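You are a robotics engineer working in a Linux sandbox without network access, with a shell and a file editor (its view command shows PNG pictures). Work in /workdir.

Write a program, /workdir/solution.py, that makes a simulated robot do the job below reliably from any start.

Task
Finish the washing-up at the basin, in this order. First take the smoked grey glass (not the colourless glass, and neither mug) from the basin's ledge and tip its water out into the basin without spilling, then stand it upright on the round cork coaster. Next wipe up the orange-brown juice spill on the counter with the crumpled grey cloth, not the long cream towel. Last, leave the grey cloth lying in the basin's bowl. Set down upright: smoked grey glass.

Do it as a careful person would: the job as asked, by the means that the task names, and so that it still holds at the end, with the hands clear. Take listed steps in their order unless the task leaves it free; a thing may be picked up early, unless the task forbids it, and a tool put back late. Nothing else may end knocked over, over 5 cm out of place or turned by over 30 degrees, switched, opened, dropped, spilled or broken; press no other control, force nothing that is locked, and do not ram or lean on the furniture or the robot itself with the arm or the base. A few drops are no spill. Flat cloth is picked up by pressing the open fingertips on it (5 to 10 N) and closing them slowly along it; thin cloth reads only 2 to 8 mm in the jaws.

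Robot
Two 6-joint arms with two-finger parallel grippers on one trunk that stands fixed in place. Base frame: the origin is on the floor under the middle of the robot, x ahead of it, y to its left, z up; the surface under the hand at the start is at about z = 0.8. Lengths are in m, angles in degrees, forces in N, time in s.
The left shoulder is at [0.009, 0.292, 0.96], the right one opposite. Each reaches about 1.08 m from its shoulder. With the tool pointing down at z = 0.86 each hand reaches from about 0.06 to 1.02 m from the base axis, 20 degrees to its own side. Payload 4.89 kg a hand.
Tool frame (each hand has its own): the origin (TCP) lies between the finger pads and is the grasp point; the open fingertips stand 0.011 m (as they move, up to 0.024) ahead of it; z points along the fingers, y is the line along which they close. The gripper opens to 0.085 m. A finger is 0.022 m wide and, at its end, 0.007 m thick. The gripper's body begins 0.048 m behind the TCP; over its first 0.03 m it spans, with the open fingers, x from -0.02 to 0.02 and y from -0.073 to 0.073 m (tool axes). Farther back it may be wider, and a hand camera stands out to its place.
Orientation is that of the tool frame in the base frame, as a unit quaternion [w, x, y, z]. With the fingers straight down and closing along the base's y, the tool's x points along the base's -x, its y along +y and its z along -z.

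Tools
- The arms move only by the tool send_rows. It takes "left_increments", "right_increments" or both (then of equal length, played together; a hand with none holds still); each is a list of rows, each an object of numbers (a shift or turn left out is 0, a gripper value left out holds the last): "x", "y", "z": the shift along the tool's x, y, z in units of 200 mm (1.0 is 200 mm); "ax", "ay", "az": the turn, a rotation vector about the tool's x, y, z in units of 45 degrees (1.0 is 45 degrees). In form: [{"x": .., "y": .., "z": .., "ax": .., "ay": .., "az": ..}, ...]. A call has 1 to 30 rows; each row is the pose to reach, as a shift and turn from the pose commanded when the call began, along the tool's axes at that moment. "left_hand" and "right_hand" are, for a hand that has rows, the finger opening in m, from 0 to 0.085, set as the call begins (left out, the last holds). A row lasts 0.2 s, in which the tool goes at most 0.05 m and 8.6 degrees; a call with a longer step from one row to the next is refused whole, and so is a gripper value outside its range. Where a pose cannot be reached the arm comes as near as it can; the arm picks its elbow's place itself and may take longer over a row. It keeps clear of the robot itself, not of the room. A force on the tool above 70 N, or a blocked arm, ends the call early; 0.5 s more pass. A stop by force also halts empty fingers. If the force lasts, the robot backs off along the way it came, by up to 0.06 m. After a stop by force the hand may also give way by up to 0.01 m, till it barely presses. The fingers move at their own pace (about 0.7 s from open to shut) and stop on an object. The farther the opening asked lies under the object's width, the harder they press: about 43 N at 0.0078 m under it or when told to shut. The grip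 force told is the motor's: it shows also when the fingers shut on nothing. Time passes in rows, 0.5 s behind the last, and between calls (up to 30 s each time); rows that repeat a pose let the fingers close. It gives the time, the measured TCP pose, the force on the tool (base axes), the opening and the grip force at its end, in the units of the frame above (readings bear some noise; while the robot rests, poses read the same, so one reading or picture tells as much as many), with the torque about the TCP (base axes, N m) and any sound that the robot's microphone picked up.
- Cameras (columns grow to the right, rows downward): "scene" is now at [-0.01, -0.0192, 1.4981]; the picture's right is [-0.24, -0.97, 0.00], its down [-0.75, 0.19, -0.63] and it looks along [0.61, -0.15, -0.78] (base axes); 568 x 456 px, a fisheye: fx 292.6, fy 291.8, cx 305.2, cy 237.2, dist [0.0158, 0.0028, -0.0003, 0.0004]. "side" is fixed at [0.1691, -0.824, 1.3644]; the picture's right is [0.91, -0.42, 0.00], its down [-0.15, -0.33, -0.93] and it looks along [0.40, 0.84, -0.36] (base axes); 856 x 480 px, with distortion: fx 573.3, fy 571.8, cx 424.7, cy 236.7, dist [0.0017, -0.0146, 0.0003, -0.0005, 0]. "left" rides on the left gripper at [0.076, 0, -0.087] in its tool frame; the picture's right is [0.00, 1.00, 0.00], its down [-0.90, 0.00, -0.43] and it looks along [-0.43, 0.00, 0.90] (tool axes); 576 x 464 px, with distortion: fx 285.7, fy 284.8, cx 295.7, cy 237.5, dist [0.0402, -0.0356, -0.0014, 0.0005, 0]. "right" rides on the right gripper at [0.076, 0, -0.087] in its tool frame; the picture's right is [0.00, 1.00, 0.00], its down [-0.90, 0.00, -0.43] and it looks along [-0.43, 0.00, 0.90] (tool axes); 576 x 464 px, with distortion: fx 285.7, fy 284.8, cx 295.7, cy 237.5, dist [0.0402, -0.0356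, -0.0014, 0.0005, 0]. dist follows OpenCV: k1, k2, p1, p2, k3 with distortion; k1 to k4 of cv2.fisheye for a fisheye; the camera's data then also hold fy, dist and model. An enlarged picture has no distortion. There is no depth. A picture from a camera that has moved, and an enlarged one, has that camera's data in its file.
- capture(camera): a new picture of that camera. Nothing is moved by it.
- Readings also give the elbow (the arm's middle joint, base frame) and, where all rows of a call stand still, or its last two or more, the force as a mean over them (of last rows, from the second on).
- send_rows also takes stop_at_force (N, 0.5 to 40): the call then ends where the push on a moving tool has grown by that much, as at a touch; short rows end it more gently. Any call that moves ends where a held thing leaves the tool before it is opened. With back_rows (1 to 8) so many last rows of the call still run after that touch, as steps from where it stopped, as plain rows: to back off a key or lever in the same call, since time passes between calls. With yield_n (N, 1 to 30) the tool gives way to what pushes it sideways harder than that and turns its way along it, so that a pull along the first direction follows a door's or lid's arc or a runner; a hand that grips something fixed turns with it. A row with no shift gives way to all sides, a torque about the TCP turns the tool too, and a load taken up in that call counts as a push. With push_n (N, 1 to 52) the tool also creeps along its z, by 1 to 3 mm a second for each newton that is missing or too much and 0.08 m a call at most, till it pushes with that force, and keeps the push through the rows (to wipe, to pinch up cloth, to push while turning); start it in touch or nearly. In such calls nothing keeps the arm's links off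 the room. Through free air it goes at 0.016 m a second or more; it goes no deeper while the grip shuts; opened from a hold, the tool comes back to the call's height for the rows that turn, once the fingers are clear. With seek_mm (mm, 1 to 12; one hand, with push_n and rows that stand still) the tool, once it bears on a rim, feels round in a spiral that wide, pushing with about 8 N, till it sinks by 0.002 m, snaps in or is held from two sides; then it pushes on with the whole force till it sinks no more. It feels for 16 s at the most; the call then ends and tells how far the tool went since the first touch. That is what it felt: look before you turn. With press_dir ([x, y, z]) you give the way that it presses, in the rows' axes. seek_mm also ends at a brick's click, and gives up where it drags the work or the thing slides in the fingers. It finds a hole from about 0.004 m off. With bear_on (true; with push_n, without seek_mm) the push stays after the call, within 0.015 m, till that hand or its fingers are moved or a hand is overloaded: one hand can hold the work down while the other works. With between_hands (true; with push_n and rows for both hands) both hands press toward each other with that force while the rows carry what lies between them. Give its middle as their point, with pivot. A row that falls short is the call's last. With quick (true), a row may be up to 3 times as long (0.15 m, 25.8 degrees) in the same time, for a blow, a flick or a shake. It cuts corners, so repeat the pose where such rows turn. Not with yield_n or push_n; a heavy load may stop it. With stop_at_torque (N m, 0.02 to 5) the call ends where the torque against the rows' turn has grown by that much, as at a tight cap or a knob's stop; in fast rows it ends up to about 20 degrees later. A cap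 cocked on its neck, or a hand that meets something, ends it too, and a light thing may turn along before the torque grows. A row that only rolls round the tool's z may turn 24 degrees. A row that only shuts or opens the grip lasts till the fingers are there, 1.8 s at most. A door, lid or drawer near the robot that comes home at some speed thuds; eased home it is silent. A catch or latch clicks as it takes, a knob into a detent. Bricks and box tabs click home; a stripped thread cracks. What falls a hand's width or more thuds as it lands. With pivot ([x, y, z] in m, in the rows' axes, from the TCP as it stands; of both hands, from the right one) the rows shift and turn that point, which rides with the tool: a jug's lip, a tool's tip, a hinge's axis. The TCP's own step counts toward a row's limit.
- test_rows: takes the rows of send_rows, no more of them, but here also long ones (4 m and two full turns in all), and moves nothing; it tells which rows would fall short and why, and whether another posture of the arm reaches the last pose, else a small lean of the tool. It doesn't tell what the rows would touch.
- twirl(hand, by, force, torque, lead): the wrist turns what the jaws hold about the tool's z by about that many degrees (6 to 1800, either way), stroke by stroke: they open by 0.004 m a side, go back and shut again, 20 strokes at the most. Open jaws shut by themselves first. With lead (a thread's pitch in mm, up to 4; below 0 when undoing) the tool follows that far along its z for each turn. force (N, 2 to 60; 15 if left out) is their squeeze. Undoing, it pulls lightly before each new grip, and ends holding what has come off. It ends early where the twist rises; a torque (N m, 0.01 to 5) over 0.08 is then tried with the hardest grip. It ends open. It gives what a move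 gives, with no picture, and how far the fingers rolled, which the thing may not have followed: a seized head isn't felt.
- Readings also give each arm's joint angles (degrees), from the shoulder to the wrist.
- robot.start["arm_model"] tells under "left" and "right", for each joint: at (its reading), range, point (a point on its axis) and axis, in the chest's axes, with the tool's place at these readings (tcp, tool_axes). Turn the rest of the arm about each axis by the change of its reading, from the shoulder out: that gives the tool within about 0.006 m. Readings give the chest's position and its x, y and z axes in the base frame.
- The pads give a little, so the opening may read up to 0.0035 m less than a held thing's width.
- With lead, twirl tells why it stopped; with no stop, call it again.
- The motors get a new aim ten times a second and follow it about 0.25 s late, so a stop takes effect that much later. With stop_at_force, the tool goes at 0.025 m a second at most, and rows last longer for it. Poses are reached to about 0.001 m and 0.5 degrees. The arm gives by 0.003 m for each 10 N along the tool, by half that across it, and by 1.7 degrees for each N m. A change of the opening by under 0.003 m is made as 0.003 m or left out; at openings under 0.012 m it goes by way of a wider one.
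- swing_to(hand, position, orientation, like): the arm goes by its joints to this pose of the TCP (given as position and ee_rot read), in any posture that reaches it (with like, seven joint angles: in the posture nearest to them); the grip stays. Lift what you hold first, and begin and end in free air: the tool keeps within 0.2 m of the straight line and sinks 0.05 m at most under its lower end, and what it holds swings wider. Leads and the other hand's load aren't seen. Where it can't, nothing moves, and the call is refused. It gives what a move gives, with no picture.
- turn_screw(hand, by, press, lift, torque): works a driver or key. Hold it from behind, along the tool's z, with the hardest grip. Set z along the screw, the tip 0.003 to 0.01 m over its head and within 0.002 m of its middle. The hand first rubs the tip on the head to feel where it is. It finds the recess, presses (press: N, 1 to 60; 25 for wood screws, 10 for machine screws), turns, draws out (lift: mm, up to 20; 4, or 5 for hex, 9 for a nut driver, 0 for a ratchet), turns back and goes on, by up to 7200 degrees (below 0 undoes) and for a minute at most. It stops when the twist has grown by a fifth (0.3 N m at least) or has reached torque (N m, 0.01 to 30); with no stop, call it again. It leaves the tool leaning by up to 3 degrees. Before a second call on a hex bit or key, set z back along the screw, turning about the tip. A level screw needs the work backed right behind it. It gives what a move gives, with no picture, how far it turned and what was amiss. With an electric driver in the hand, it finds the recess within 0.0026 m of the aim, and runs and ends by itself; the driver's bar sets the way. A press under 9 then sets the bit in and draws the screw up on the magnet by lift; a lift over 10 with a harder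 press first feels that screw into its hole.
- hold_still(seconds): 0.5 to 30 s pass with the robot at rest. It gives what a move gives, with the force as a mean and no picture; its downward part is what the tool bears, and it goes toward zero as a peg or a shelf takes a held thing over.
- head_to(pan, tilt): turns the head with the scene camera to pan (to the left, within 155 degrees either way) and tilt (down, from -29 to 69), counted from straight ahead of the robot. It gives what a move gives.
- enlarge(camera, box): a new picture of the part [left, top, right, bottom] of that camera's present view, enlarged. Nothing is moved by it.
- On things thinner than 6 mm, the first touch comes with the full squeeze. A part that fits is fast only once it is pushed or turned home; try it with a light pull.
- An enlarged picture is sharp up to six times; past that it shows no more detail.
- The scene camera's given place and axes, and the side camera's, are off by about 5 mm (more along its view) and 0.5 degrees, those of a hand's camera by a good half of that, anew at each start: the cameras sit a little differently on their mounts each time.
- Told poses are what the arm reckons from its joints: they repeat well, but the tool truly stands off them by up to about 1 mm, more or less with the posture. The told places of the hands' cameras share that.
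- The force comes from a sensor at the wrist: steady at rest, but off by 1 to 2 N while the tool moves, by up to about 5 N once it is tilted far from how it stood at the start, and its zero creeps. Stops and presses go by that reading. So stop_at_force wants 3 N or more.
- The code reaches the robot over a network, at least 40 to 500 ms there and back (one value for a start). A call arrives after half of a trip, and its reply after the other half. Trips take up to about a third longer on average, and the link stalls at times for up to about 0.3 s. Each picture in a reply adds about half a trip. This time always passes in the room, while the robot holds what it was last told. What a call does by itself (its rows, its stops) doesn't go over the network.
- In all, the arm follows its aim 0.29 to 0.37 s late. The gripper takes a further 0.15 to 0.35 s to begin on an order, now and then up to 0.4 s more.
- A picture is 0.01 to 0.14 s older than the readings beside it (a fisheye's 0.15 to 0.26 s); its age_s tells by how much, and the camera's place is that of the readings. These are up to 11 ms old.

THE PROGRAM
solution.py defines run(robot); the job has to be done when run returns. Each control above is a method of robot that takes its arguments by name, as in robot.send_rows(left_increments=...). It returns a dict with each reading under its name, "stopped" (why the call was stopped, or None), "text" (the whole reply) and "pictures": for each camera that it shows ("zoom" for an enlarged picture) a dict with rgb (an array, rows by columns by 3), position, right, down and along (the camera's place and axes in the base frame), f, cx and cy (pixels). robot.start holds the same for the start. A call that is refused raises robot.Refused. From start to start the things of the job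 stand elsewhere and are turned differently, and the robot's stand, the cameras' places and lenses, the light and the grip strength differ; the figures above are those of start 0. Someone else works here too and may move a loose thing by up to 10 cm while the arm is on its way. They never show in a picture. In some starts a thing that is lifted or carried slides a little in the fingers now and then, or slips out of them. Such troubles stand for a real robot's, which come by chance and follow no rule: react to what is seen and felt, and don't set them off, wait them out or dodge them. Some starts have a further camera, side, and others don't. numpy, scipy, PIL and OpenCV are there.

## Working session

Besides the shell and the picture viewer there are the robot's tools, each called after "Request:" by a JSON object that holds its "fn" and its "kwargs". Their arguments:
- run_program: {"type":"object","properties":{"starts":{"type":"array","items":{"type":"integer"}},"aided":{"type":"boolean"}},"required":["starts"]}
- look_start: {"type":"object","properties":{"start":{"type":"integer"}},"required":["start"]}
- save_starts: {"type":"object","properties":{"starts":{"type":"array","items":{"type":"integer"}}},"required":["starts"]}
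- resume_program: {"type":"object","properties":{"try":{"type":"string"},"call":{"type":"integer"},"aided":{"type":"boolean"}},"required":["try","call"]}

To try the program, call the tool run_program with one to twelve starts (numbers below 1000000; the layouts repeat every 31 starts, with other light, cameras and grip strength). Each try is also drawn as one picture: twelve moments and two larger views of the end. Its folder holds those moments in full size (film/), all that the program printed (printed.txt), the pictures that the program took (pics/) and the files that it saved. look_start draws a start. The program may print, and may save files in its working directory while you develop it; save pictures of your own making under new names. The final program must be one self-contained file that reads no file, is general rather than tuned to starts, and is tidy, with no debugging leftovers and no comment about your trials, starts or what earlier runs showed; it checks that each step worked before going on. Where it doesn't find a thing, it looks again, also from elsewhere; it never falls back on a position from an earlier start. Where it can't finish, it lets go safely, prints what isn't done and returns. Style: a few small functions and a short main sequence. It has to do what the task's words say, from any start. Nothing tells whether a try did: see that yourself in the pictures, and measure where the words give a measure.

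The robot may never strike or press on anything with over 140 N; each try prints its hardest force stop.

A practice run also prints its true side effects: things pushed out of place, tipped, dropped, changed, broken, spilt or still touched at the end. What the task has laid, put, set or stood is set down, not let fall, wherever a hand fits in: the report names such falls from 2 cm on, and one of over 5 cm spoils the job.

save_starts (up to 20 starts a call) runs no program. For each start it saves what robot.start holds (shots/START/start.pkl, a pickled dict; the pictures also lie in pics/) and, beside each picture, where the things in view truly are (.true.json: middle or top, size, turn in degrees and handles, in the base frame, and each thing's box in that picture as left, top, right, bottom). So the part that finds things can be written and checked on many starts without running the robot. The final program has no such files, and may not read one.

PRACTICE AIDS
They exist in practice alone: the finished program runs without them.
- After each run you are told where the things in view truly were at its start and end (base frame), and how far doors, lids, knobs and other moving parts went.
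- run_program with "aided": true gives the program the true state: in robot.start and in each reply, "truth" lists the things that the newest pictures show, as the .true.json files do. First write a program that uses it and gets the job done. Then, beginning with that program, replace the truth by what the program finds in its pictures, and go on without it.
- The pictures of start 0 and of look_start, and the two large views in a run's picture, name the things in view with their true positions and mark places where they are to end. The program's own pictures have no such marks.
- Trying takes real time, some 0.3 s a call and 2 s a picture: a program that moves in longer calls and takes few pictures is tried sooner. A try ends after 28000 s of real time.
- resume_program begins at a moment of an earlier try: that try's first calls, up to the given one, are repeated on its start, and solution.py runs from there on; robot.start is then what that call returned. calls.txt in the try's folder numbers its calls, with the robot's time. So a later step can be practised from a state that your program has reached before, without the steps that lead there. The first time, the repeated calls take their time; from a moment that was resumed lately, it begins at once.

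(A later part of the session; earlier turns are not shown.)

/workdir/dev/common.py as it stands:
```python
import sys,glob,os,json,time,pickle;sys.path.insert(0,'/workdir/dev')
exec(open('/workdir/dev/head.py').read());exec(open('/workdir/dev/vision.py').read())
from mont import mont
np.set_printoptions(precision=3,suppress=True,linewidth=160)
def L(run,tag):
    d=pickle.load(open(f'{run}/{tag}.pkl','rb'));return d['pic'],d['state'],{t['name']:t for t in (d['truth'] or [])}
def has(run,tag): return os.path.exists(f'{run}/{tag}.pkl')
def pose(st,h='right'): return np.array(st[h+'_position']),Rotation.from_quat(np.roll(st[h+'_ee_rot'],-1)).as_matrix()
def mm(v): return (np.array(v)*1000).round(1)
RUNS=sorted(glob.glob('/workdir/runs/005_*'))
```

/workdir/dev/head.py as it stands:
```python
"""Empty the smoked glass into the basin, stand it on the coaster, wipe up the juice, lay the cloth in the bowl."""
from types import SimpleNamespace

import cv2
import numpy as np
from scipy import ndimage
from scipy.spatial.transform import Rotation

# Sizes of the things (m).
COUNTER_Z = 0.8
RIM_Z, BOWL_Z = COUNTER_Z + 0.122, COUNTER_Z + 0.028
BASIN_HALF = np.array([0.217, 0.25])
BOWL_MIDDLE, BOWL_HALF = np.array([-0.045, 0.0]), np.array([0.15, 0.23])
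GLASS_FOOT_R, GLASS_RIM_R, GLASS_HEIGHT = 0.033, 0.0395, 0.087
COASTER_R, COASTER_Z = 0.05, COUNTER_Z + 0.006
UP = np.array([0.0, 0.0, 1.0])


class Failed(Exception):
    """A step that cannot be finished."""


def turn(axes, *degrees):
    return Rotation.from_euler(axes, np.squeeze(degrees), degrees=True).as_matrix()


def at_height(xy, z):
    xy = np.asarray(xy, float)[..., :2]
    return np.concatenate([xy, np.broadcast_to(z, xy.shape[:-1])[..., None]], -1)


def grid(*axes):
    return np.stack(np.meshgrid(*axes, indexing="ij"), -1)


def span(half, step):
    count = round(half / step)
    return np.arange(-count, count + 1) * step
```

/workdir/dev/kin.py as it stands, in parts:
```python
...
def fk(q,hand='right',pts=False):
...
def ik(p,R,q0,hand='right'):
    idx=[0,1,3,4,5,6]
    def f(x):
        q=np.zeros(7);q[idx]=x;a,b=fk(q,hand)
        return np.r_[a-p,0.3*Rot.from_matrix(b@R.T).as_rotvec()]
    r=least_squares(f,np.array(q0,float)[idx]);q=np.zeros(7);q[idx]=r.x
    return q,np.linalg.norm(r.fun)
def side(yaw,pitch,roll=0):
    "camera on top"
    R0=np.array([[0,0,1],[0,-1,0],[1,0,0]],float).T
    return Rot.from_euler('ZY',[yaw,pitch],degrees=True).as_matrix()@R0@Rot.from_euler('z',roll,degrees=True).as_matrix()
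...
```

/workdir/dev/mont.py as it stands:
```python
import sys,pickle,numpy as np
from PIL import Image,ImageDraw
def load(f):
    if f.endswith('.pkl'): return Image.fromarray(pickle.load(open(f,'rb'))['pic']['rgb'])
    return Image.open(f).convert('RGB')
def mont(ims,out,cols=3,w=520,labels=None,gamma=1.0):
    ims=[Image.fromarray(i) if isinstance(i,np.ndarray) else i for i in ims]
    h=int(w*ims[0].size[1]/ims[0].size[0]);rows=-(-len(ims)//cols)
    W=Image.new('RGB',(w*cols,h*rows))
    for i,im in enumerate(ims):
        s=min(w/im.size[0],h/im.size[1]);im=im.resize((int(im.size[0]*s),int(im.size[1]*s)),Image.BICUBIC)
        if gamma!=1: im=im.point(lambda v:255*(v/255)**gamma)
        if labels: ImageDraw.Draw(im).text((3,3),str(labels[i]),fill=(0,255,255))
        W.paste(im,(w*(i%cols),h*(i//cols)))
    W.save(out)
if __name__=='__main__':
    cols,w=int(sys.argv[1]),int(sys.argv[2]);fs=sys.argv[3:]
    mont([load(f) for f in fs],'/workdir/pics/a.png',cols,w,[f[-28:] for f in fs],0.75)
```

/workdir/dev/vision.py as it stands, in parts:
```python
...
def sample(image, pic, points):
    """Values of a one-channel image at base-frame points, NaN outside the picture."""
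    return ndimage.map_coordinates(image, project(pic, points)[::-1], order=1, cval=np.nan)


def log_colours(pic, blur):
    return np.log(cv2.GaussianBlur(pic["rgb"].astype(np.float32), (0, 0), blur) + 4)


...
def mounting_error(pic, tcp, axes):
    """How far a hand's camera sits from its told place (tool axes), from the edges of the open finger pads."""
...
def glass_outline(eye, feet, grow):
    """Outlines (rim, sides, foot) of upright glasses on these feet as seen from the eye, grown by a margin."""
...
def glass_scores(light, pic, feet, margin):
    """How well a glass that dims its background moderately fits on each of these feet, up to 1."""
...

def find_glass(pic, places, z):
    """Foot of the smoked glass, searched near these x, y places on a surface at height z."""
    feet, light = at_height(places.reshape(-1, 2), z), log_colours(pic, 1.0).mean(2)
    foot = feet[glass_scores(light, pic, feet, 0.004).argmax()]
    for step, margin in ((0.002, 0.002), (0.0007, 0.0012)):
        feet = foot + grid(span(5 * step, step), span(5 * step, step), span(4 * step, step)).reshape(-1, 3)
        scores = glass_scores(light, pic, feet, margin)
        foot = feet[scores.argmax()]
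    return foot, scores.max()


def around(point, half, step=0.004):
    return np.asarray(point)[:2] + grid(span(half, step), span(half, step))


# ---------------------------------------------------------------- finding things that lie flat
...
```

```bash
cd /workdir; R=runs/004_start0; python3 dev/mont.py 4 400 $R/c0.pkl $R/c1.pkl $R/c3.pkl $R/c4.pkl $R/c4s.pkl $R/c5s.pkl $R/w0.pkl $R/w1.pkl $R/c6s.pkl $R/c7.pkl $R/c7s.pkl; cat $R/printed.txt | cut -c1-260
```

```text
up t 76.8 [0.5503, -0.2489, 1.1517] F [0.1, 2.0, -1.1] T [-0.04, -0.12, -0.2] gap 0.0848 0.1 [-9.7, -14.4, 0.0, 113.5, -8.0, -61.1, -8.6] None None
swung t 80.7 [0.6001, -0.3294, 1.1003] F [0.5, 0.4, 0.1] T [-0.05, 0.08, 0.02] gap 0.0848 0.0 [-4.7, 5.5, 0.0, 90.5, 96.0, 89.9, -4.6] None None
above t 83.5 [0.6852, -0.3328, 0.8995] F [0.2, 0.0, 0.4] T [-0.01, 0.03, 0.02] gap 0.0848 0.0 [-4.4, 25.2, 0.0, 95.9, 121.2, 89.9, -4.2] None None
touch t 88.8 [0.6849, -0.3327, 0.8221] F [0.7, -0.4, 2.6] T [-0.03, 0.07, 0.01] gap 0.0852 0.5 [-4.0, 31.5, 0.0, 99.7, 131.3, 90.8, -4.2] stopped in row 23 (right hand): the force on the tool changed by as much as was asked; the commanded pose now lies on the 
close t 91.0 [0.686, -0.3331, 0.8278] F [0.6, -2.2, 8.2] T [-0.33, 0.07, 0.03] gap 0.0607 3.2 [-4.0, 31.1, 0.0, 99.4, 130.8, 90.9, -4.2] None None
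close t 93.6 [0.6859, -0.3333, 0.8323] F [0.9, -2.0, 6.9] T [-0.21, 0.03, 0.01] gap 0.0391 2.4 [-4.1, 30.7, 0.0, 99.4, 130.3, 90.7, -4.3] None None
close t 96.0 [0.685, -0.3326, 0.8341] F [1.1, -1.1, 5.6] T [-0.17, 0.02, 0.02] gap 0.0199 5.7 [-4.2, 30.5, 0.0, 99.2, 129.6, 90.4, -4.4] None None
close t 98.0 [0.6852, -0.3328, 0.8345] F [-0.6, -0.6, 6.6] T [-0.07, 0.05, 0.0] gap 0.0127 43.0 [-4.1, 30.4, 0.0, 99.3, 129.8, 90.5, -4.4] None None
lifted t 101.2 [0.6849, -0.3334, 0.9824] F [0.1, -0.2, -0.9] T [0.01, 0.02, 0.02] gap 0.0124 43.1 [-4.5, 20.4, 0.0, 89.4, 109.6, 89.6, -4.4] None None
   cloth lifted [0.684, -0.326, 0.941] [[0.757, -0.363, 0.907], [0.733, -0.283, 0.891], [0.613, -0.286, 0.935], [0.608, -0.351, 0.902]] 0.993 0.23
   cloth over [0.471, -0.248, 0.926] [[0.544, -0.284, 0.894], [0.519, -0.205, 0.877], [0.394, -0.216, 0.916], [0.397, -0.272, 0.893]] 0.979 0.23
touch t 109.5 [0.4712, -0.2542, 0.8403] F [0.3, -0.2, 1.8] T [0.01, 0.02, 0.05] gap 0.0124 43.3 [4.2, 9.0, 0.0, 130.4, 139.5, 89.7, 4.2] stopped in row 11 (right hand): the force on the tool changed by as much as was asked; the commanded pose now lies on the r
   cloth down [0.472, -0.246, 0.816] [[0.557, -0.281, 0.805], [0.535, -0.194, 0.816], [0.389, -0.206, 0.813], [0.396, -0.307, 0.813]] 0.852 0.31
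wipe t 114.5 [0.4718, -0.2563, 0.8367] F [2.8, -0.4, 7.2] T [0.04, -0.05, 0.07] gap 0.0124 43.1 [4.2, 9.6, 0.0, 130.5, 140.1, 90.3, 4.1] None None
lifted t 118.3 [0.5715, -0.3566, 1.0028] F [-0.3, 0.1, -0.6] T [-0.03, -0.02, 0.06] gap 0.0124 42.7 [-8.0, 4.3, 0.0, 106.4, 110.4, 90.0, -7.7] None None
   cloth lifted [0.57, -0.352, 0.958] [[0.646, -0.382, 0.928], [0.606, -0.31, 0.907], [0.488, -0.331, 0.953], [0.502, -0.414, 0.93]] 1.013 0.21
touch t 124.1 [0.4711, -0.2548, 0.8391] F [0.6, 0.3, 3.1] T [0.02, 0.06, 0.03] gap 0.0124 42.6 [4.3, 9.2, 0.0, 130.4, 139.6, 90.0, 4.0] stopped in row 11 (right hand): the force on the tool changed by as much as was asked; the commanded pose now lies on the ro
wipe t 128.7 [0.472, -0.2551, 0.836] F [2.8, -0.5, 8.0] T [0.06, -0.01, 0.07] gap 0.0124 42.7 [4.3, 9.7, 0.0, 130.6, 140.6, 90.0, 4.4] None None
lifted t 132.5 [0.5705, -0.3555, 1.0023] F [-0.2, 0.0, -1.0] T [-0.03, 0.0, 0.06] gap 0.0124 42.4 [-7.9, 4.1, 0.0, 106.8, 110.9, 90.0, -7.7] None None
   cloth lifted [0.571, -0.35, 0.957] [[0.646, -0.38, 0.928], [0.635, -0.33, 0.941], [0.506, -0.312, 0.939], [0.495, -0.387, 0.902]] 1.013 0.22
over bowl t 137.4 [0.7963, 0.0099, 1.0996] F [-0.6, 0.0, -0.9] T [0.03, -0.07, -0.27] gap 0.012 42.7 [20.2, 39.9, 0.0, 49.0, 108.3, 86.5, -8.9] None None
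   cloth over bowl [0.799, 0.014, 1.053] [[0.876, 0.008, 1.041], [0.807, 0.068, 1.011], [0.718, -0.011, 1.037], [0.773, -0.048, 0.985]] 1.112 0.18
   cloth in [0.798, 0.018, 0.863] [[0.881, 0.039, 0.845], [0.801, 0.082, 0.856], [0.708, -0.003, 0.847], [0.788, -0.067, 0.832]] 0.912 0.25
bowl touch t 143.6 [0.7949, 0.0096, 0.8701] F [0.2, 0.7, 2.0] T [0.0, -0.01, -0.25] gap 0.012 42.9 [20.2, 47.8, 0.0, 69.8, 137.5, 86.5, -9.6] stopped in row 11 (right hand): the force on the tool changed by as much as was asked; the commanded pose now lies on 
   cloth in [0.797, 0.019, 0.848] [[0.882, 0.044, 0.84], [0.801, 0.091, 0.857], [0.705, 0.0, 0.837], [0.798, -0.069, 0.834]] 0.883 0.29
away t 149.8 [0.7949, 0.0113, 1.0997] F [0.1, 0.2, -0.8] T [-0.02, -0.01, -0.02] gap 0.0604 0.1 [20.5, 39.7, 0.0, 49.3, 108.8, 87.1, -9.1] None None
   cloth end [0.798, 0.019, 0.848] [[0.885, 0.036, 0.837], [0.807, 0.1, 0.844], [0.703, 0.012, 0.832], [0.788, -0.069, 0.832]] 0.891 0.35
```

View /workdir/pics/a.png

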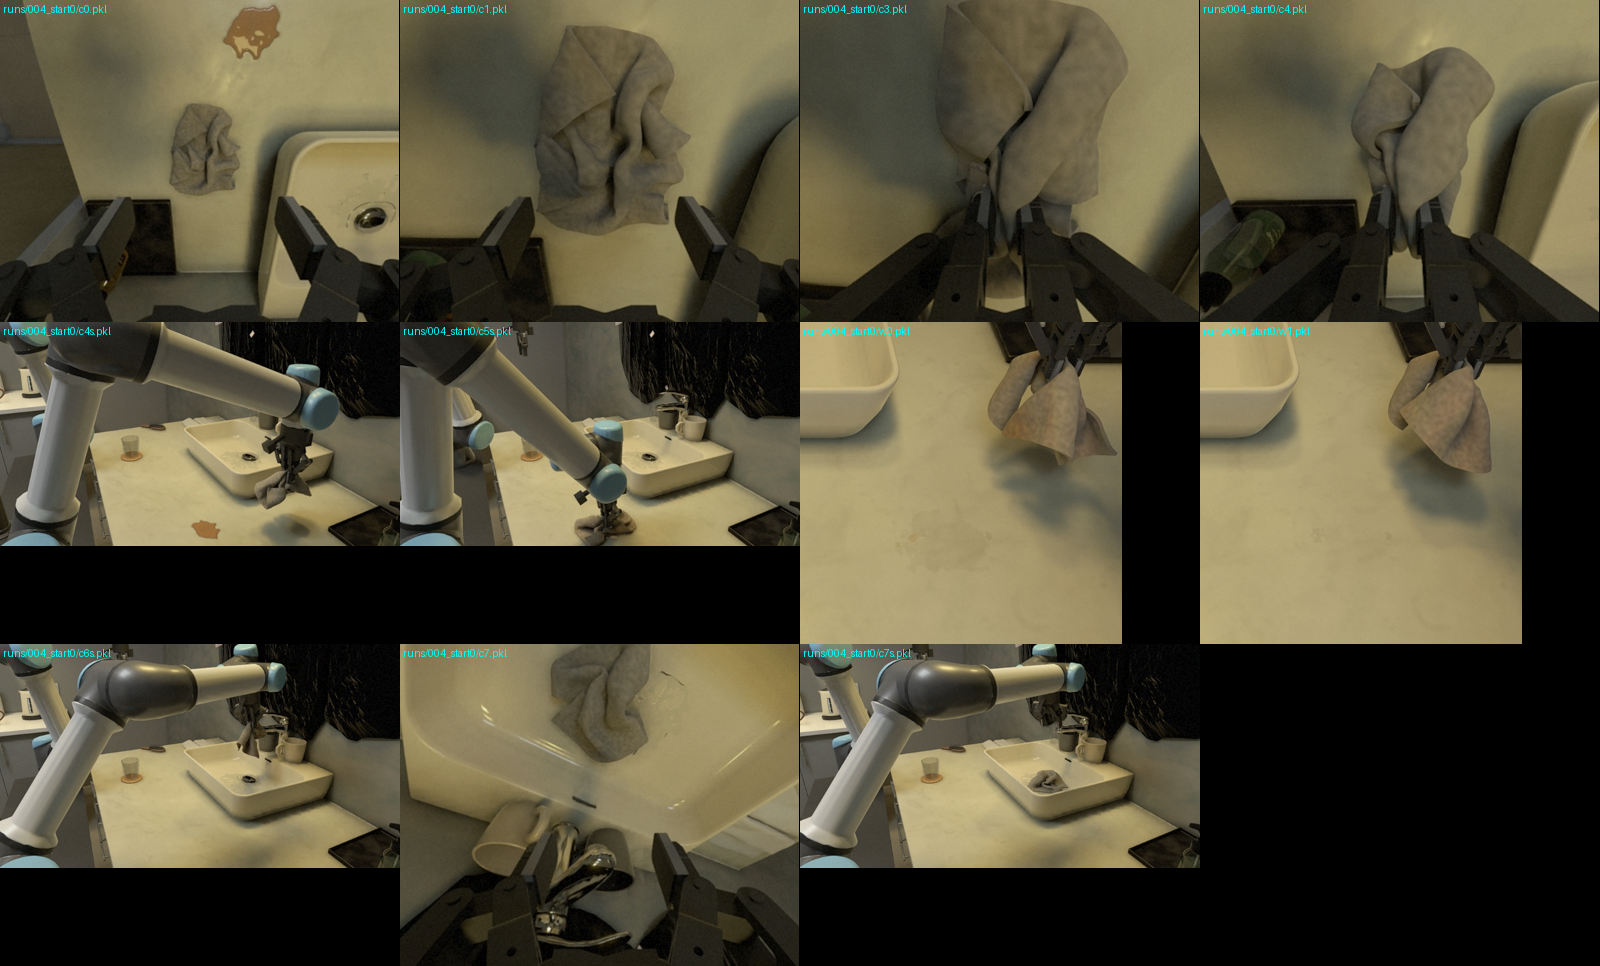

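```bash
cd /workdir; python3 - <<'E'
s=open('dev/vision.py').read()
a=s.index('def find_glass');b=s.index('def around')
s=s[:a]+'''def find_glass(pic, places, z):
    """Foot of the smoked glass, searched at these x, y places on a surface at height z, and how well it fits."""
    feet, light = at_height(places.reshape(-1, 2), z), log_colours(pic, 0.8).mean(2)
    scores = glass_scores(light, pic, feet, 0.004)
    foot, inset = feet[scores.argmax()], np.repeat([0, 0.001], [48, 16])
    for step in (0.002, 0.0008):
        feet = at_height(around(foot, 5 * step, step).reshape(-1, 2), z)
        inner, outer = (sample(light, pic, glass_outline(pic["position"], feet, g - inset)) for g in (-step, step))
        contrast = np.nan_to_num(outer - inner)
        contrast[:, 16:48] = np.abs(contrast[:, 16:48])
        foot = feet[np.tanh(contrast / 0.25).mean(1).argmax()]
    return foot, scores.max()


'''+s[b:]
open('dev/vision.py','w').write(s)
E
cat > dev/t14.py <<'E'
from common import *
out={}
for r in RUNS:
    if not has(r,'r1'):continue
    pic,st,_=L(r,'r1');e,s=mounting_error(pic,*pose(st))
    line=[r[-7:],mm(e),round(s,2),'|',[round(float(mounting_error(L(r,t)[0],*pose(L(r,t)[1]))[1]),2) for t in('d0','r2','r3','r9','d1') if has(r,t)]]
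    print(*line)
    for tag in('sz','r1','r2','r3','r4','r9'):
        if has(r,tag):
            pic,st,T=L(r,tag);p,R=pose(st)
            if tag!='sz':pic['position']=pic['position']+R@e
            G=np.array(T['smoked glass']['centre'])-UP*0.044
            P=around(G+[0.0013,0.0021,0],0.12).reshape(-1,2)
            t=time.time();f,s=find_glass(pic,P,G[2]);t=time.time()-t
            f2,s2=find_glass(pic,P[np.linalg.norm(P-G[:2],axis=1)>0.035],G[2])
            out.setdefault(tag,[]).append(np.r_[mm(R.T@(f-G))[1:] if tag!='sz' else mm(f-G)[:2],s,s2,mm(f2-G)[:2],t])
for k,v in out.items(): print(k);print(np.array(v).round(2).T)
P=[];
for s in range(31):
    d=pickle.load(open(f'shots/{s}/start.pkl','rb'));P.append(d['left_position']+d['right_position']+d['left_ee_rot']+d['right_ee_rot'])
print(np.percentile(P,[0,50,100],axis=0))
E
python3 dev/t14.py
```

```text
_start1 [-0.9  0.  -1.5] 0.54 | [0.47, 0.53, 0.56]
start11 [-0.3  1.5  3. ] 0.56 | [0.44, 0.57, 0.55, 0.62, 0.56]
start13 [ 2.4  1.5 -7.2] 0.48 | [0.43, 0.45, 0.52, 0.52, 0.49]
start14 [ 3.   3.6 -3. ] 0.55 | [0.48, 0.52, 0.5, 0.57, 0.52]
start16 [-2.7 -0.6 -0.6] 0.56 | [0.45, 0.54, 0.56]
start18 [-1.2  3.3  1.5] 0.54 | [0.53, 0.48, 0.53, 0.61, 0.54]
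start27 [-1.2  0.3  1.8] 0.5 | [0.47, 0.48, 0.52, 0.57, 0.5]
_start4 [ 4.2 -0.6 -3.3] 0.46 | [0.52, 0.46, 0.45, 0.5, 0.41]
_start5 [ 0.9 -1.2  2.4] 0.56 | [0.47, 0.53, 0.54, 0.58, 0.51]
_start7 [ 2.1  1.8 -4.2] 0.53 | [0.54, 0.49, 0.55, 0.57, 0.49]
_start9 [ 0.   0.  -6.6] 0.51 | [0.45, 0.5, 0.47]
sz
[[ -3.5   -3.9  -12.7   37.3   -5.1   21.3   11.7   17.3  -30.7    4.9   -7.9 ]
 [  2.1  -15.1   13.3  -15.1    6.1   -5.9   10.9   -3.9    8.9    1.3    7.3 ]
 [  0.91   0.91   0.93   0.86   0.95   0.86   0.94   0.94   0.98   0.92   0.96]
 [  0.63   0.65   0.76   0.86   0.62   0.78   0.71   0.68   0.97   0.61   0.64]
 [ 40.1  -14.3  -20.7   37.3  -41.5   23.3   24.9   23.3  -30.7   47.3  -24.3 ]
 [ -1.1  111.3   13.3  -15.1   16.1   -5.9    9.3   -3.9    8.9   -3.9  120.1 ]
 [  0.11   0.07   0.1    0.08   0.07   0.07   0.09   0.07   0.07   0.07   0.06]]
r1
[[ -3.7   -0.3   -1.5   11.6   -1.    -1.9   -0.2   -3.8   -0.3   -2.7    0.8 ]
 [  0.8    2.7    0.7  -56.6    3.    -2.    -1.1    1.7   -0.6    1.1    4.  ]
 [  0.84   0.82   0.81   0.74   0.81   0.86   0.79   0.91   0.8    0.8    0.83]
 [  0.67   0.68   0.69   0.74   0.65   0.58   0.69   0.66   0.64   0.67   0.68]
 [-23.1  -61.5  -22.7  -49.9  -20.7  -20.7  -24.7  -44.7  -42.7  -18.7  -32.7 ]
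 [ 20.1  -40.7   18.5  -31.5   17.3   10.5   14.5  -24.3  -29.1   22.5  -37.9 ]
 [  0.07   0.09   0.1    0.08   0.07   0.07   0.08   0.07   0.07   0.07   0.07]]
r2
[[-4.3   1.1  -2.7   1.4  -1.   -2.    0.1  -3.   -0.7  -1.9   0.6 ]
 [ 1.4  10.8   2.1  11.5   3.1  -0.3  -0.4   1.5  -0.5   0.8   1.6 ]
 [ 0.88  0.88  0.85  0.72  0.82  0.86  0.85  0.89  0.82  0.84  0.86]
 [ 0.68  0.59  0.72  0.61  0.75  0.65  0.71  0.59  0.58  0.67  0.69]
 [32.9  26.9  -0.7  16.9  10.1  22.1   7.7  33.7  31.7   0.9  11.7 ]
 [22.5  54.5  20.1  27.3  20.1  14.1  22.5   5.3   5.3  27.7  21.7 ]
 [ 0.07  0.07  0.07  0.07  0.08  0.08  0.07  0.07  0.08  0.07  0.07]]
r3
[[-0.3   0.3  -1.9   0.3   0.   -0.6   0.5  -2.6  -0.7  -1.7   0.8 ]
 [ 3.7  -0.    0.9  -0.    1.4  -0.9  -0.6   0.1  -0.5  -1.    0.2 ]
 [ 0.9   0.84  0.9   0.75  0.83  0.9   0.88  0.81  0.86  0.82  0.85]
 [ 0.72  0.6   0.73  0.62  0.7   0.63  0.68  0.56  0.54  0.7   0.68]
 [ 5.3  18.5  10.1  15.3  15.3  28.5   3.3  31.3  28.5   6.1  23.3 ]
 [22.5  54.5  34.1  34.1  24.1   8.5  32.5   4.1  44.1  28.1  20.9 ]
 [ 0.08  0.08  0.07  0.08  0.07  0.08  0.07  0.07  0.08  0.07  0.08]]
r4
[[-17.1    0.8  -15.2  -10.4    4.8   -9.4  -14.1   22.7  -14.2  -10.5   -8.9 ]
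 [ 19.6    7.9   22.    41.2   12.8   11.2   20.    42.3   18.9   41.6   40.5 ]
 [  0.69   0.69   0.63   0.56   0.65   0.72   0.68   0.47   0.55   0.63   0.58]
 [  0.64   0.58   0.62   0.56   0.65   0.64   0.63   0.47   0.53   0.63   0.58]
 [ 33.7   24.9   31.3   34.9   38.1   32.1   12.1   47.3   31.7   35.7   33.3 ]
 [ 26.1   21.7   25.3   24.5   24.1   24.1   21.3   -8.7   39.7   24.1   24.9 ]
 [  0.07   0.12   0.07   0.07   0.09   0.08   0.07   0.07   0.07   0.08   0.08]]
r9
[[  0.4   -2.3    0.9   -1.     0.3   -1.9   -0.6   -1.3 ]
 [  1.2    7.7    0.     1.8   -0.6   -0.3   -0.5    1.2 ]
 [  0.84   0.84   0.89   0.76   0.91   0.94   0.92   0.75]
 [  0.43   0.68   0.47   0.49   0.52   0.49   0.69   0.56]
 [ -6.7   14.5  -13.1   17.3  -15.1   -7.1  -94.7   16.9 ]
 [-24.3   32.9  -21.5   16.9  -22.7  -26.7   -3.9   22.9 ]
 [  0.11   0.07   0.07   0.07   0.08   0.07   0.08   0.07]]
[[ 0.343  0.115  1.192  0.34  -0.272  1.198 -0.002 -0.003  1.    -0.003 -0.001 -0.001  1.    -0.001]
 [ 0.439  0.182  1.246  0.426 -0.171  1.26   0.     0.     1.     0.     0.     0.     1.     0.   ]
 [ 0.552  0.31   1.3    0.529 -0.115  1.295  0.001  0.001  1.     0.002  0.001  0.003  1.     0.003]]
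```

```bash
cd /workdir; cat > dev/t15.py <<'E'
from kin import *
np.set_printoptions(precision=3,suppress=True,linewidth=150)
import glob,json
C=[]
for s in range(31):
    T={t['name']:t for f in glob.glob(f'/workdir/shots/{s}/pics/*true.json') for t in json.load(open(f))['things']}
    C.append((s,*T['coaster']['centre'][:2],T['basin']['centre'][1]))
C=np.array(C);d=np.hypot(C[:,1]-.06,C[:,2]+.42);print(np.c_[C,d][np.argsort(d)][[0,1,2,3,4,-3,-2,-1]])
for c in [(0.457,0.037),(0.40,-0.04),(0.36,0.05),(0.27,0.21),(0.22,0.12),(0.508,0.395),(0.326,0.491),(0.36,0.58)]:
    rad=np.degrees(np.arctan2(c[1]+.42,c[0]-.06));dist=np.hypot(c[0]-.06,c[1]+.42)
    for add in (0,max(0,0.75-dist)*150):
        R=side(rad+add,5)
        for back,z in ((0.08,0.863),(0.13,1.01)):
            q,e=ik(np.array([*c,z])-back*R[:,2]*[1,1,0],R,[rad-20,10,0,120,20,-70,0]);P=fk(q,pts=True)[2]
            print(c,round(dist,2),round(rad),round(add),back,q.round(0),round(e,3),P[4],P[5])
E
cd dev; python3 t15.py; grep -h "" ../runs/005_start*/calls.txt | head -5
```

```text
[[17.     0.344  0.086  0.2    0.58 ]
 [13.     0.457  0.037  0.15   0.605]
 [11.     0.353  0.111  0.15   0.606]
 [30.     0.35   0.127  0.2    0.619]
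 [24.     0.395  0.117  0.15   0.633]
 [28.     0.431  0.376  0.15   0.878]
 [26.     0.508  0.395  0.1    0.93 ]
 [16.     0.326  0.491  0.15   0.949]]
(0.457, 0.037) 0.61 49 0 0.08 [ 21.  20.   0. 143.  67. -62.  -3.] 0.0 [ 0.301 -0.32   0.984] [ 0.256 -0.202  0.984]
(0.457, 0.037) 0.61 49 0 0.13 [ 14. -14.   0. 142.  32. -55.  -3.] 0.0 [ 0.255 -0.363  1.13 ] [ 0.224 -0.24   1.131]
(0.457, 0.037) 0.61 49 22 0.08 [  4.  25.   0. 134.  56. -24. -11.] 0.0 [ 0.381 -0.391  0.982] [ 0.373 -0.264  0.982]
(0.457, 0.037) 0.61 49 22 0.13 [ -6.   1.   0. 131.  21. -14. -20.] 0.0 [ 0.357 -0.443  1.125] [ 0.369 -0.316  1.125]
(0.4, -0.04) 0.51 48 0 0.08 [  3.  14.   0. 160.  76. -45.  -5.] 0.0 [ 0.205 -0.405  0.983] [ 0.198 -0.278  0.983]
(0.4, -0.04) 0.51 48 0 0.13 [-26. -45.   0. 155.   3. -17. -17.] 0.0 [ 0.125 -0.444  1.126] [ 0.18  -0.329  1.126]
(0.4, -0.04) 0.51 48 36 0.08 [-14.  22.   0. 147. 110.  10.  31.] 0.0 [ 0.286 -0.47   0.97 ] [ 0.317 -0.346  0.97 ]
(0.4, -0.04) 0.51 48 36 0.13 [-24.  -7.   0. 138.  56.  19.  15.] 0.0 [ 0.286 -0.514  1.127] [ 0.338 -0.398  1.127]
(0.36, 0.05) 0.56 57 0 0.08 [ 23.  17.   0. 151.  72. -56.  -3.] 0.0 [ 0.247 -0.333  0.983] [ 0.197 -0.216  0.984]
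(0.36, 0.05) 0.56 57 0 0.13 [ 12. -26.   0. 149.  25. -44.  -5.] 0.0 [ 0.199 -0.384  1.13 ] [ 0.173 -0.26   1.13 ]
(0.36, 0.05) 0.56 57 29 0.08 [  3.  29.   0. 130.  33.  -9. -36.] 0.0 [ 0.405 -0.394  0.965] [ 0.398 -0.267  0.965]
(0.36, 0.05) 0.56 57 29 0.13 [  -7.   27.    0.  130.  -57.   -6. -125.] 0.0 [ 0.401 -0.456  0.974] [ 0.417 -0.33   0.974]
(0.27, 0.21) 0.66 72 0 0.08 [ 49.  25.   0. 133.  62. -67.  -2.] 0.0 [ 0.27  -0.171  0.984] [ 0.175 -0.087  0.984]
(0.27, 0.21) 0.66 72 0 0.13 [ 44.  -4.   0. 134.  35. -63.  -3.] 0.0 [ 0.249 -0.225  1.131] [ 0.16  -0.135  1.131]
(0.27, 0.21) 0.66 72 13 0.08 [ 38.  26.   0. 130.  59. -44.  -5.] 0.0 [ 0.327 -0.201  0.983] [ 0.249 -0.102  0.983]
(0.27, 0.21) 0.66 72 13 0.13 [ 31.   0.   0. 130.  32. -37.  -7.] 0.0 [ 0.312 -0.26   1.13 ] [ 0.247 -0.151  1.13 ]
(0.22, 0.12) 0.56 73 0 0.08 [ 40.  17.   0. 150.  71. -57.  -3.] 0.0 [ 0.218 -0.278  0.984] [ 0.137 -0.181  0.984]
(0.22, 0.12) 0.56 73 0 0.13 [ 29. -25.   0. 148.  27. -46.  -5.] 0.0 [ 0.188 -0.34   1.13 ] [ 0.125 -0.229  1.13 ]
(0.22, 0.12) 0.56 73 28 0.08 [ 20.  28.   0. 131.  39. -10. -29.] 0.0 [ 0.375 -0.296  0.971] [ 0.331 -0.177  0.971]
(0.22, 0.12) 0.56 73 28 0.13 [  10.   24.    0.  128.  -45.   -5. -108.] 0.0 [ 0.41  -0.352  1.001] [ 0.388 -0.227  1.001]
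(0.508, 0.395) 0.93 61 0 0.08 [ 49.  47.   0.  85.  37. -77.  -1.] 0.0 [0.454 0.036 0.984] [0.359 0.121 0.984]
(0.508, 0.395) 0.93 61 0 0.13 [ 47.  30.   0.  90.  25. -76.  -1.] 0.0 [ 0.429 -0.009  1.131] [0.336 0.077 1.131]
(0.508, 0.395) 0.93 61 0 0.08 [ 49.  47.   0.  85.  37. -77.  -1.] 0.0 [0.454 0.036 0.984] [0.359 0.121 0.984]
(0.508, 0.395) 0.93 61 0 0.13 [ 47.  30.   0.  90.  25. -76.  -1.] 0.0 [ 0.429 -0.009  1.131] [0.336 0.077 1.131]
(0.326, 0.491) 0.95 74 0 0.08 [ 61.  49.   0.  81.  35. -78.  -1.] 0.0 [0.352 0.13  0.984] [0.24  0.191 0.984]
(0.326, 0.491) 0.95 74 0 0.13 [ 60.  32.   0.  86.  24. -77.  -1.] 0.0 [0.337 0.08  1.131] [0.227 0.143 1.131]
(0.326, 0.491) 0.95 74 0 0.08 [ 61.  49.   0.  81.  35. -78.  -1.] 0.0 [0.352 0.13  0.984] [0.24  0.191 0.984]
(0.326, 0.491) 0.95 74 0 0.13 [ 60.  32.   0.  86.  24. -77.  -1.] 0.0 [0.337 0.08  1.131] [0.227 0.143 1.131]
(0.36, 0.58) 1.04 73 0 0.08 [ 63.  61.   0.  56.  23. -79.  -1.] 0.0 [0.385 0.222 0.984] [0.272 0.281 0.984]
(0.36, 0.58) 1.04 73 0 0.13 [ 62.  45.   0.  65.  14. -79.  -1.] 0.0 [0.37  0.173 1.131] [0.258 0.233 1.131]
(0.36, 0.58) 1.04 73 0 0.08 [ 63.  61.   0.  56.  23. -79.  -1.] 0.0 [0.385 0.222 0.984] [0.272 0.281 0.984]
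(0.36, 0.58) 1.04 73 0 0.13 [ 62.  45.   0.  65.  14. -79.  -1.] 0.0 [0.37  0.173 1.131] [0.258 0.233 1.131]
1 2.9 s send_rows
2 5.6 s send_rows
3 7.2 s head_to
4 7.4 s capture
5 7.8 s capture
```

```bash
cd /workdir; R=runs/005_start; python3 dev/mont.py 4 420 ${R}14/sz.pkl ${R}14/r1.pkl ${R}14/r2.pkl ${R}14/r3.pkl ${R}5/sz.pkl ${R}1/r1.pkl ${R}11/r2.pkl ${R}11/r9.pkl ${R}13/sz.pkl ${R}4/r1.pkl ${R}4/r3.pkl ${R}4/r4.pkl
```

```text
(no output)
```

View /workdir/pics/a.png

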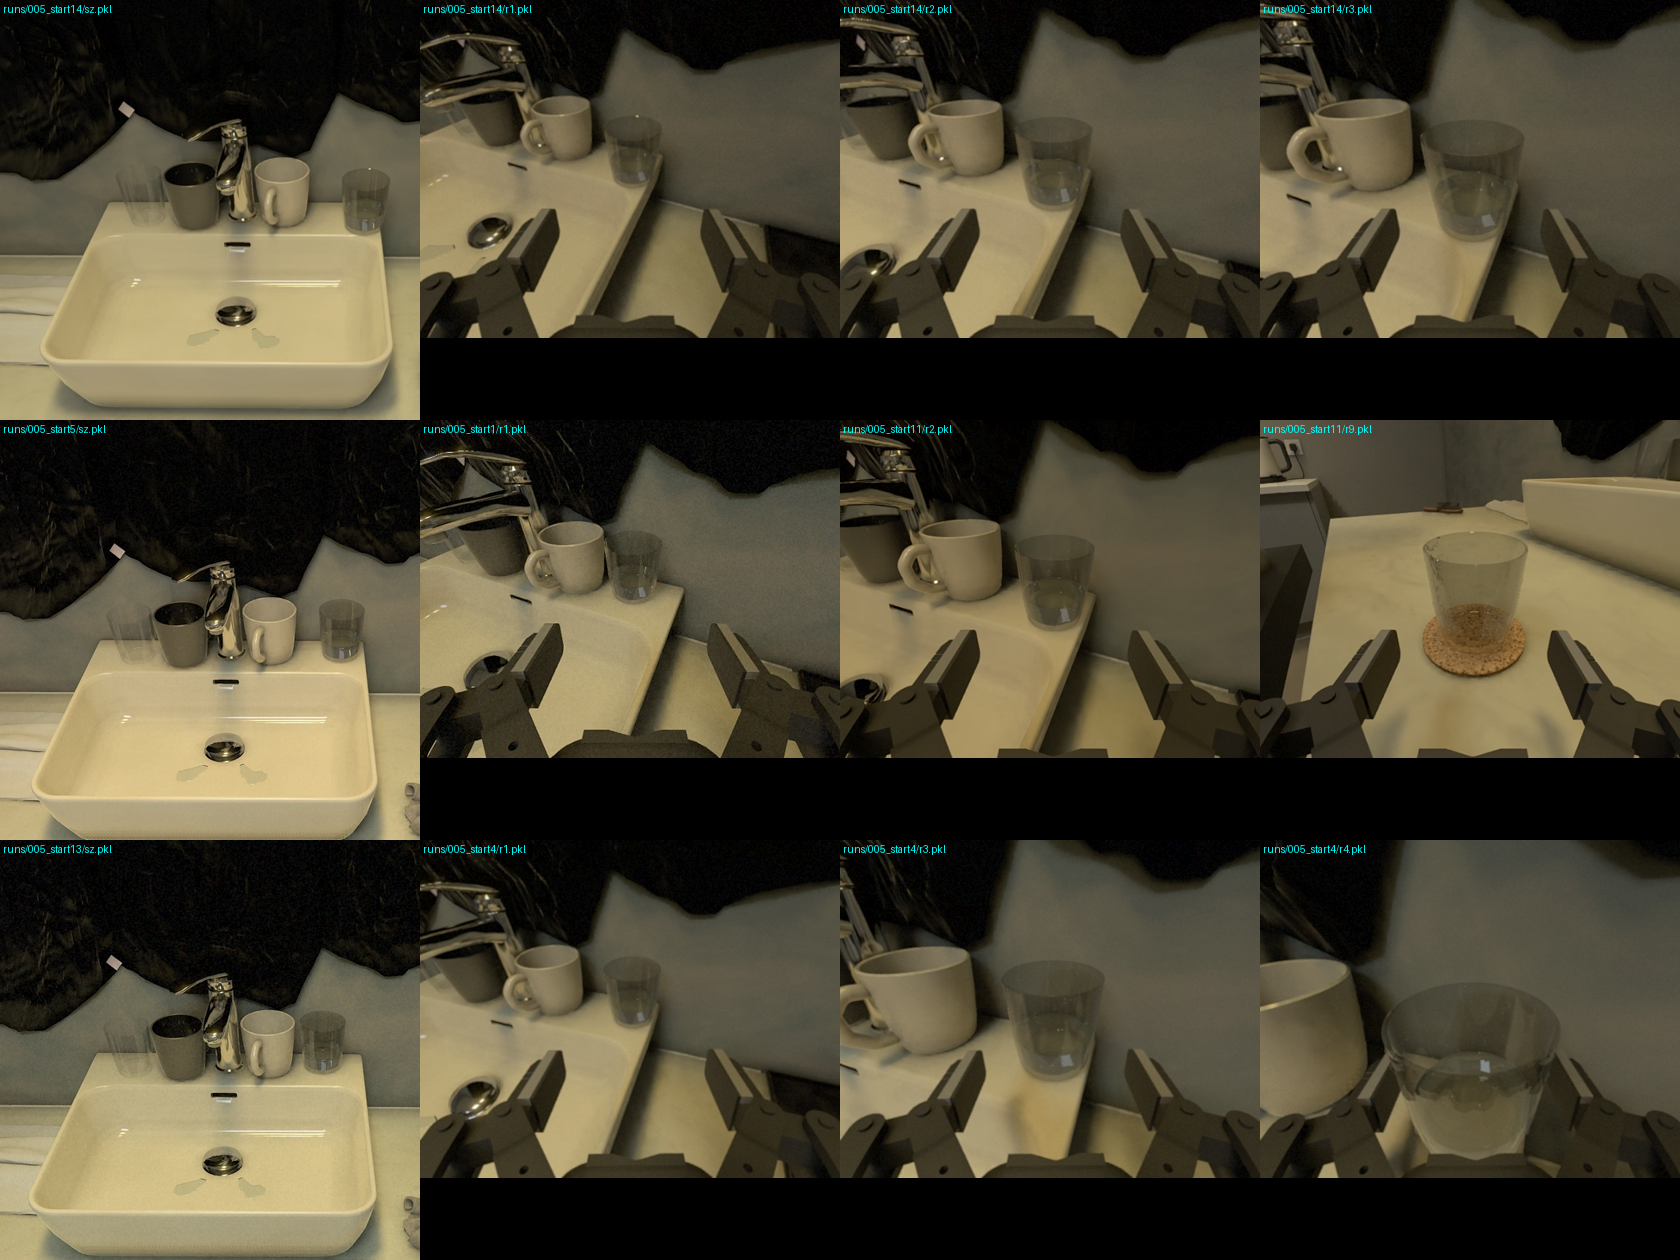

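```bash
cd /workdir; cat > dev/t16.py <<'E'
from common import *
data=[]
for r in RUNS:
    if not has(r,'r1'):continue
    pic,st,_=L(r,'r1');e,s=mounting_error(pic,*pose(st))
    for tag in('r1','r2','r3','r9'):
        if has(r,tag):
            pic,st,T=L(r,tag);p,R=pose(st);pic['position']=pic['position']+R@e
            data.append((r[-7:],tag,pic,R,np.array(T['smoked glass']['centre'])-UP*0.044))
inset=np.repeat([0,0.001],[48,16])
def edges(light,pic,feet,m,flat):
    v=[sample(light,pic,glass_outline(pic['position'],feet,g*m-inset)) for g in((-3,-1,1,3) if flat else (-1,1))]
    return np.nan_to_num(1.5*(v[2]-v[1])-0.5*(v[3]-v[0]) if flat else v[1]-v[0])
def sc(d,sat,neg):
    d=d.copy();d[:,16:48]=np.maximum(d[:,16:48],-neg*d[:,16:48]);return np.tanh(d/sat).mean(1)
V=[(m,flat,sat,neg) for m in(0.002,) for flat in(0,1) for sat in(0.1,0.2) for neg in(-1,0,0.5)]
res={v:[] for v in V}
for n,tag,pic,R,G in data:
    light=log_colours(pic,0.8).mean(2);feet=at_height(around(G+[0.0011,0.0017,0],0.12,0.003).reshape(-1,2),G[2]);far=np.linalg.norm(feet-G,axis=1)>0.015
    D={(m,f):edges(light,pic,feet,m,f) for m,f in {v[:2] for v in V}}
    for v in V:
        s=sc(D[v[:2]],*v[2:]);res[v].append((s[~far].max(),s[far].max(),np.linalg.norm(feet[s.argmax()]-G)))
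for v,r in res.items():
    r=np.array(r);print(v,'true',np.percentile(r[:,0],[0,50]).round(2),'false',np.percentile(r[:,1],[50,100]).round(2),'margin',np.percentile(r[:,0]-r[:,1],[0,10,50]).round(2),'err',mm(np.percentile(r[:,2],[50,90,100])))
E
python3 dev/t16.py
```

```text
(0.002, 0, 0.1, -1) true [0.64 0.8 ] false [0.62 0.78] margin [0.02 0.07 0.15] err [ 8.5 11.1 13.2]
(0.002, 0, 0.1, 0) true [0.69 0.82] false [0.64 0.79] margin [0.03 0.08 0.15] err [ 8.5 11.1 13.2]
(0.002, 0, 0.1, 0.5) true [0.72 0.86] false [0.67 0.8 ] margin [0.07 0.11 0.17] err [ 4.8 10.2 10.2]
(0.002, 0, 0.2, -1) true [0.48 0.64] false [0.48 0.61] margin [0.03 0.07 0.15] err [ 8.5 11.1 12.7]
(0.002, 0, 0.2, 0) true [0.51 0.66] false [0.5  0.62] margin [0.06 0.09 0.16] err [ 7.3 10.2 11.1]
(0.002, 0, 0.2, 0.5) true [0.53 0.72] false [0.53 0.62] margin [0.1  0.12 0.18] err [2.5 5.1 8.7]
(0.002, 1, 0.1, -1) true [0.37 0.57] false [0.48 0.62] margin [-0.13 -0.07  0.11] err [  8.5 100.8 113.2]
(0.002, 1, 0.1, 0) true [0.5  0.65] false [0.54 0.66] margin [-0.06 -0.01  0.1 ] err [  2.3  99.2 103.7]
(0.002, 1, 0.1, 0.5) true [0.59 0.76] false [0.63 0.81] margin [-0.06  0.02  0.11] err [  2.3  10.2 116.5]
(0.002, 1, 0.2, -1) true [0.32 0.47] false [0.44 0.54] margin [-0.16 -0.09  0.06] err [ 10.2  99.2 111. ]
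(0.002, 1, 0.2, 0) true [0.39 0.51] false [0.48 0.62] margin [-0.09 -0.05  0.04] err [ 10.2 100.8 116.2]
(0.002, 1, 0.2, 0.5) true [0.46 0.59] false [0.53 0.7 ] margin [-0.13 -0.06  0.05] err [  2.5 104.8 119.2]
```

```bash
cd /workdir; cat >> dev/t16.py <<'E'
E
python3 - <<'E'
s=open('/workdir/dev/t16.py').read()
s=s[:s.index('V=[')]+'''V=[(ms,sat,neg) for ms in((0.002,),(0.003,),(0.001,0.003),(0.0015,0.004)) for sat in(0.15,0.25) for neg in(0.5,1)]
res={v:[] for v in V}
for n,tag,pic,R,G in data:
    light=log_colours(pic,0.8).mean(2);feet=at_height(around(G+[0.0011,0.0017,0],0.12,0.003).reshape(-1,2),G[2]);far=np.linalg.norm(feet-G,axis=1)>0.03
    D={m:edges(light,pic,feet,m,0) for m in (0.001,0.0015,0.002,0.003,0.004)}
    for v in V:
        s=np.mean([sc(D[m],*v[1:]) for m in v[0]],0);res[v].append((s[~far].max(),s[far].max(),np.linalg.norm(feet[s.argmax()]-G)))
'''+s[s.index('for v,r in'):]
open('/workdir/dev/t16.py','w').write(s)
E
python3 dev/t16.py
```

```text
((0.002,), 0.15, 0.5) true [0.62 0.79] false [0.52 0.63] margin [0.11 0.16 0.26] err [ 2.5  8.5 10.2]
((0.002,), 0.15, 1) true [0.63 0.8 ] false [0.56 0.64] margin [0.06 0.16 0.25] err [ 2.5  7.3 10.2]
((0.002,), 0.25, 0.5) true [0.47 0.65] false [0.43 0.52] margin [0.07 0.14 0.22] err [2.3 4.8 8.7]
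((0.002,), 0.25, 1) true [0.48 0.66] false [0.47 0.53] margin [0.07 0.13 0.2 ] err [2.5 4.8 8.7]
((0.003,), 0.15, 0.5) true [0.67 0.83] false [0.58 0.71] margin [0.1  0.14 0.23] err [ 4.4  7.3 11.5]
((0.003,), 0.15, 1) true [0.68 0.85] false [0.61 0.71] margin [0.07 0.15 0.22] err [ 4.4  7.3 11.5]
((0.003,), 0.25, 0.5) true [0.53 0.71] false [0.49 0.62] margin [0.05 0.13 0.23] err [4.4 6.2 8.7]
((0.003,), 0.25, 1) true [0.54 0.74] false [0.53 0.62] margin [0.06 0.12 0.21] err [4.4 7.3 8.7]
((0.001, 0.003), 0.15, 0.5) true [0.54 0.71] false [0.48 0.56] margin [0.12 0.14 0.24] err [ 2.3  6.2 10.2]
((0.001, 0.003), 0.15, 1) true [0.56 0.73] false [0.52 0.58] margin [0.1  0.14 0.22] err [ 2.3  6.2 10.2]
((0.001, 0.003), 0.25, 0.5) true [0.4  0.57] false [0.39 0.51] margin [0.05 0.11 0.19] err [2.3 4.8 8.7]
((0.001, 0.003), 0.25, 1) true [0.42 0.6 ] false [0.43 0.53] margin [0.06 0.1  0.18] err [2.3 4.8 8.7]
((0.0015, 0.004), 0.15, 0.5) true [0.6  0.78] false [0.54 0.62] margin [0.11 0.15 0.23] err [ 2.3  7.3 10.2]
((0.0015, 0.004), 0.15, 1) true [0.61 0.8 ] false [0.57 0.63] margin [0.09 0.15 0.23] err [ 2.3  4.8 10.2]
((0.0015, 0.004), 0.25, 0.5) true [0.48 0.66] false [0.44 0.55] margin [0.08 0.12 0.21] err [2.3 4.4 8.7]
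((0.0015, 0.004), 0.25, 1) true [0.49 0.67] false [0.49 0.57] margin [0.08 0.11 0.2 ] err [2.3 4.4 8.7]
```

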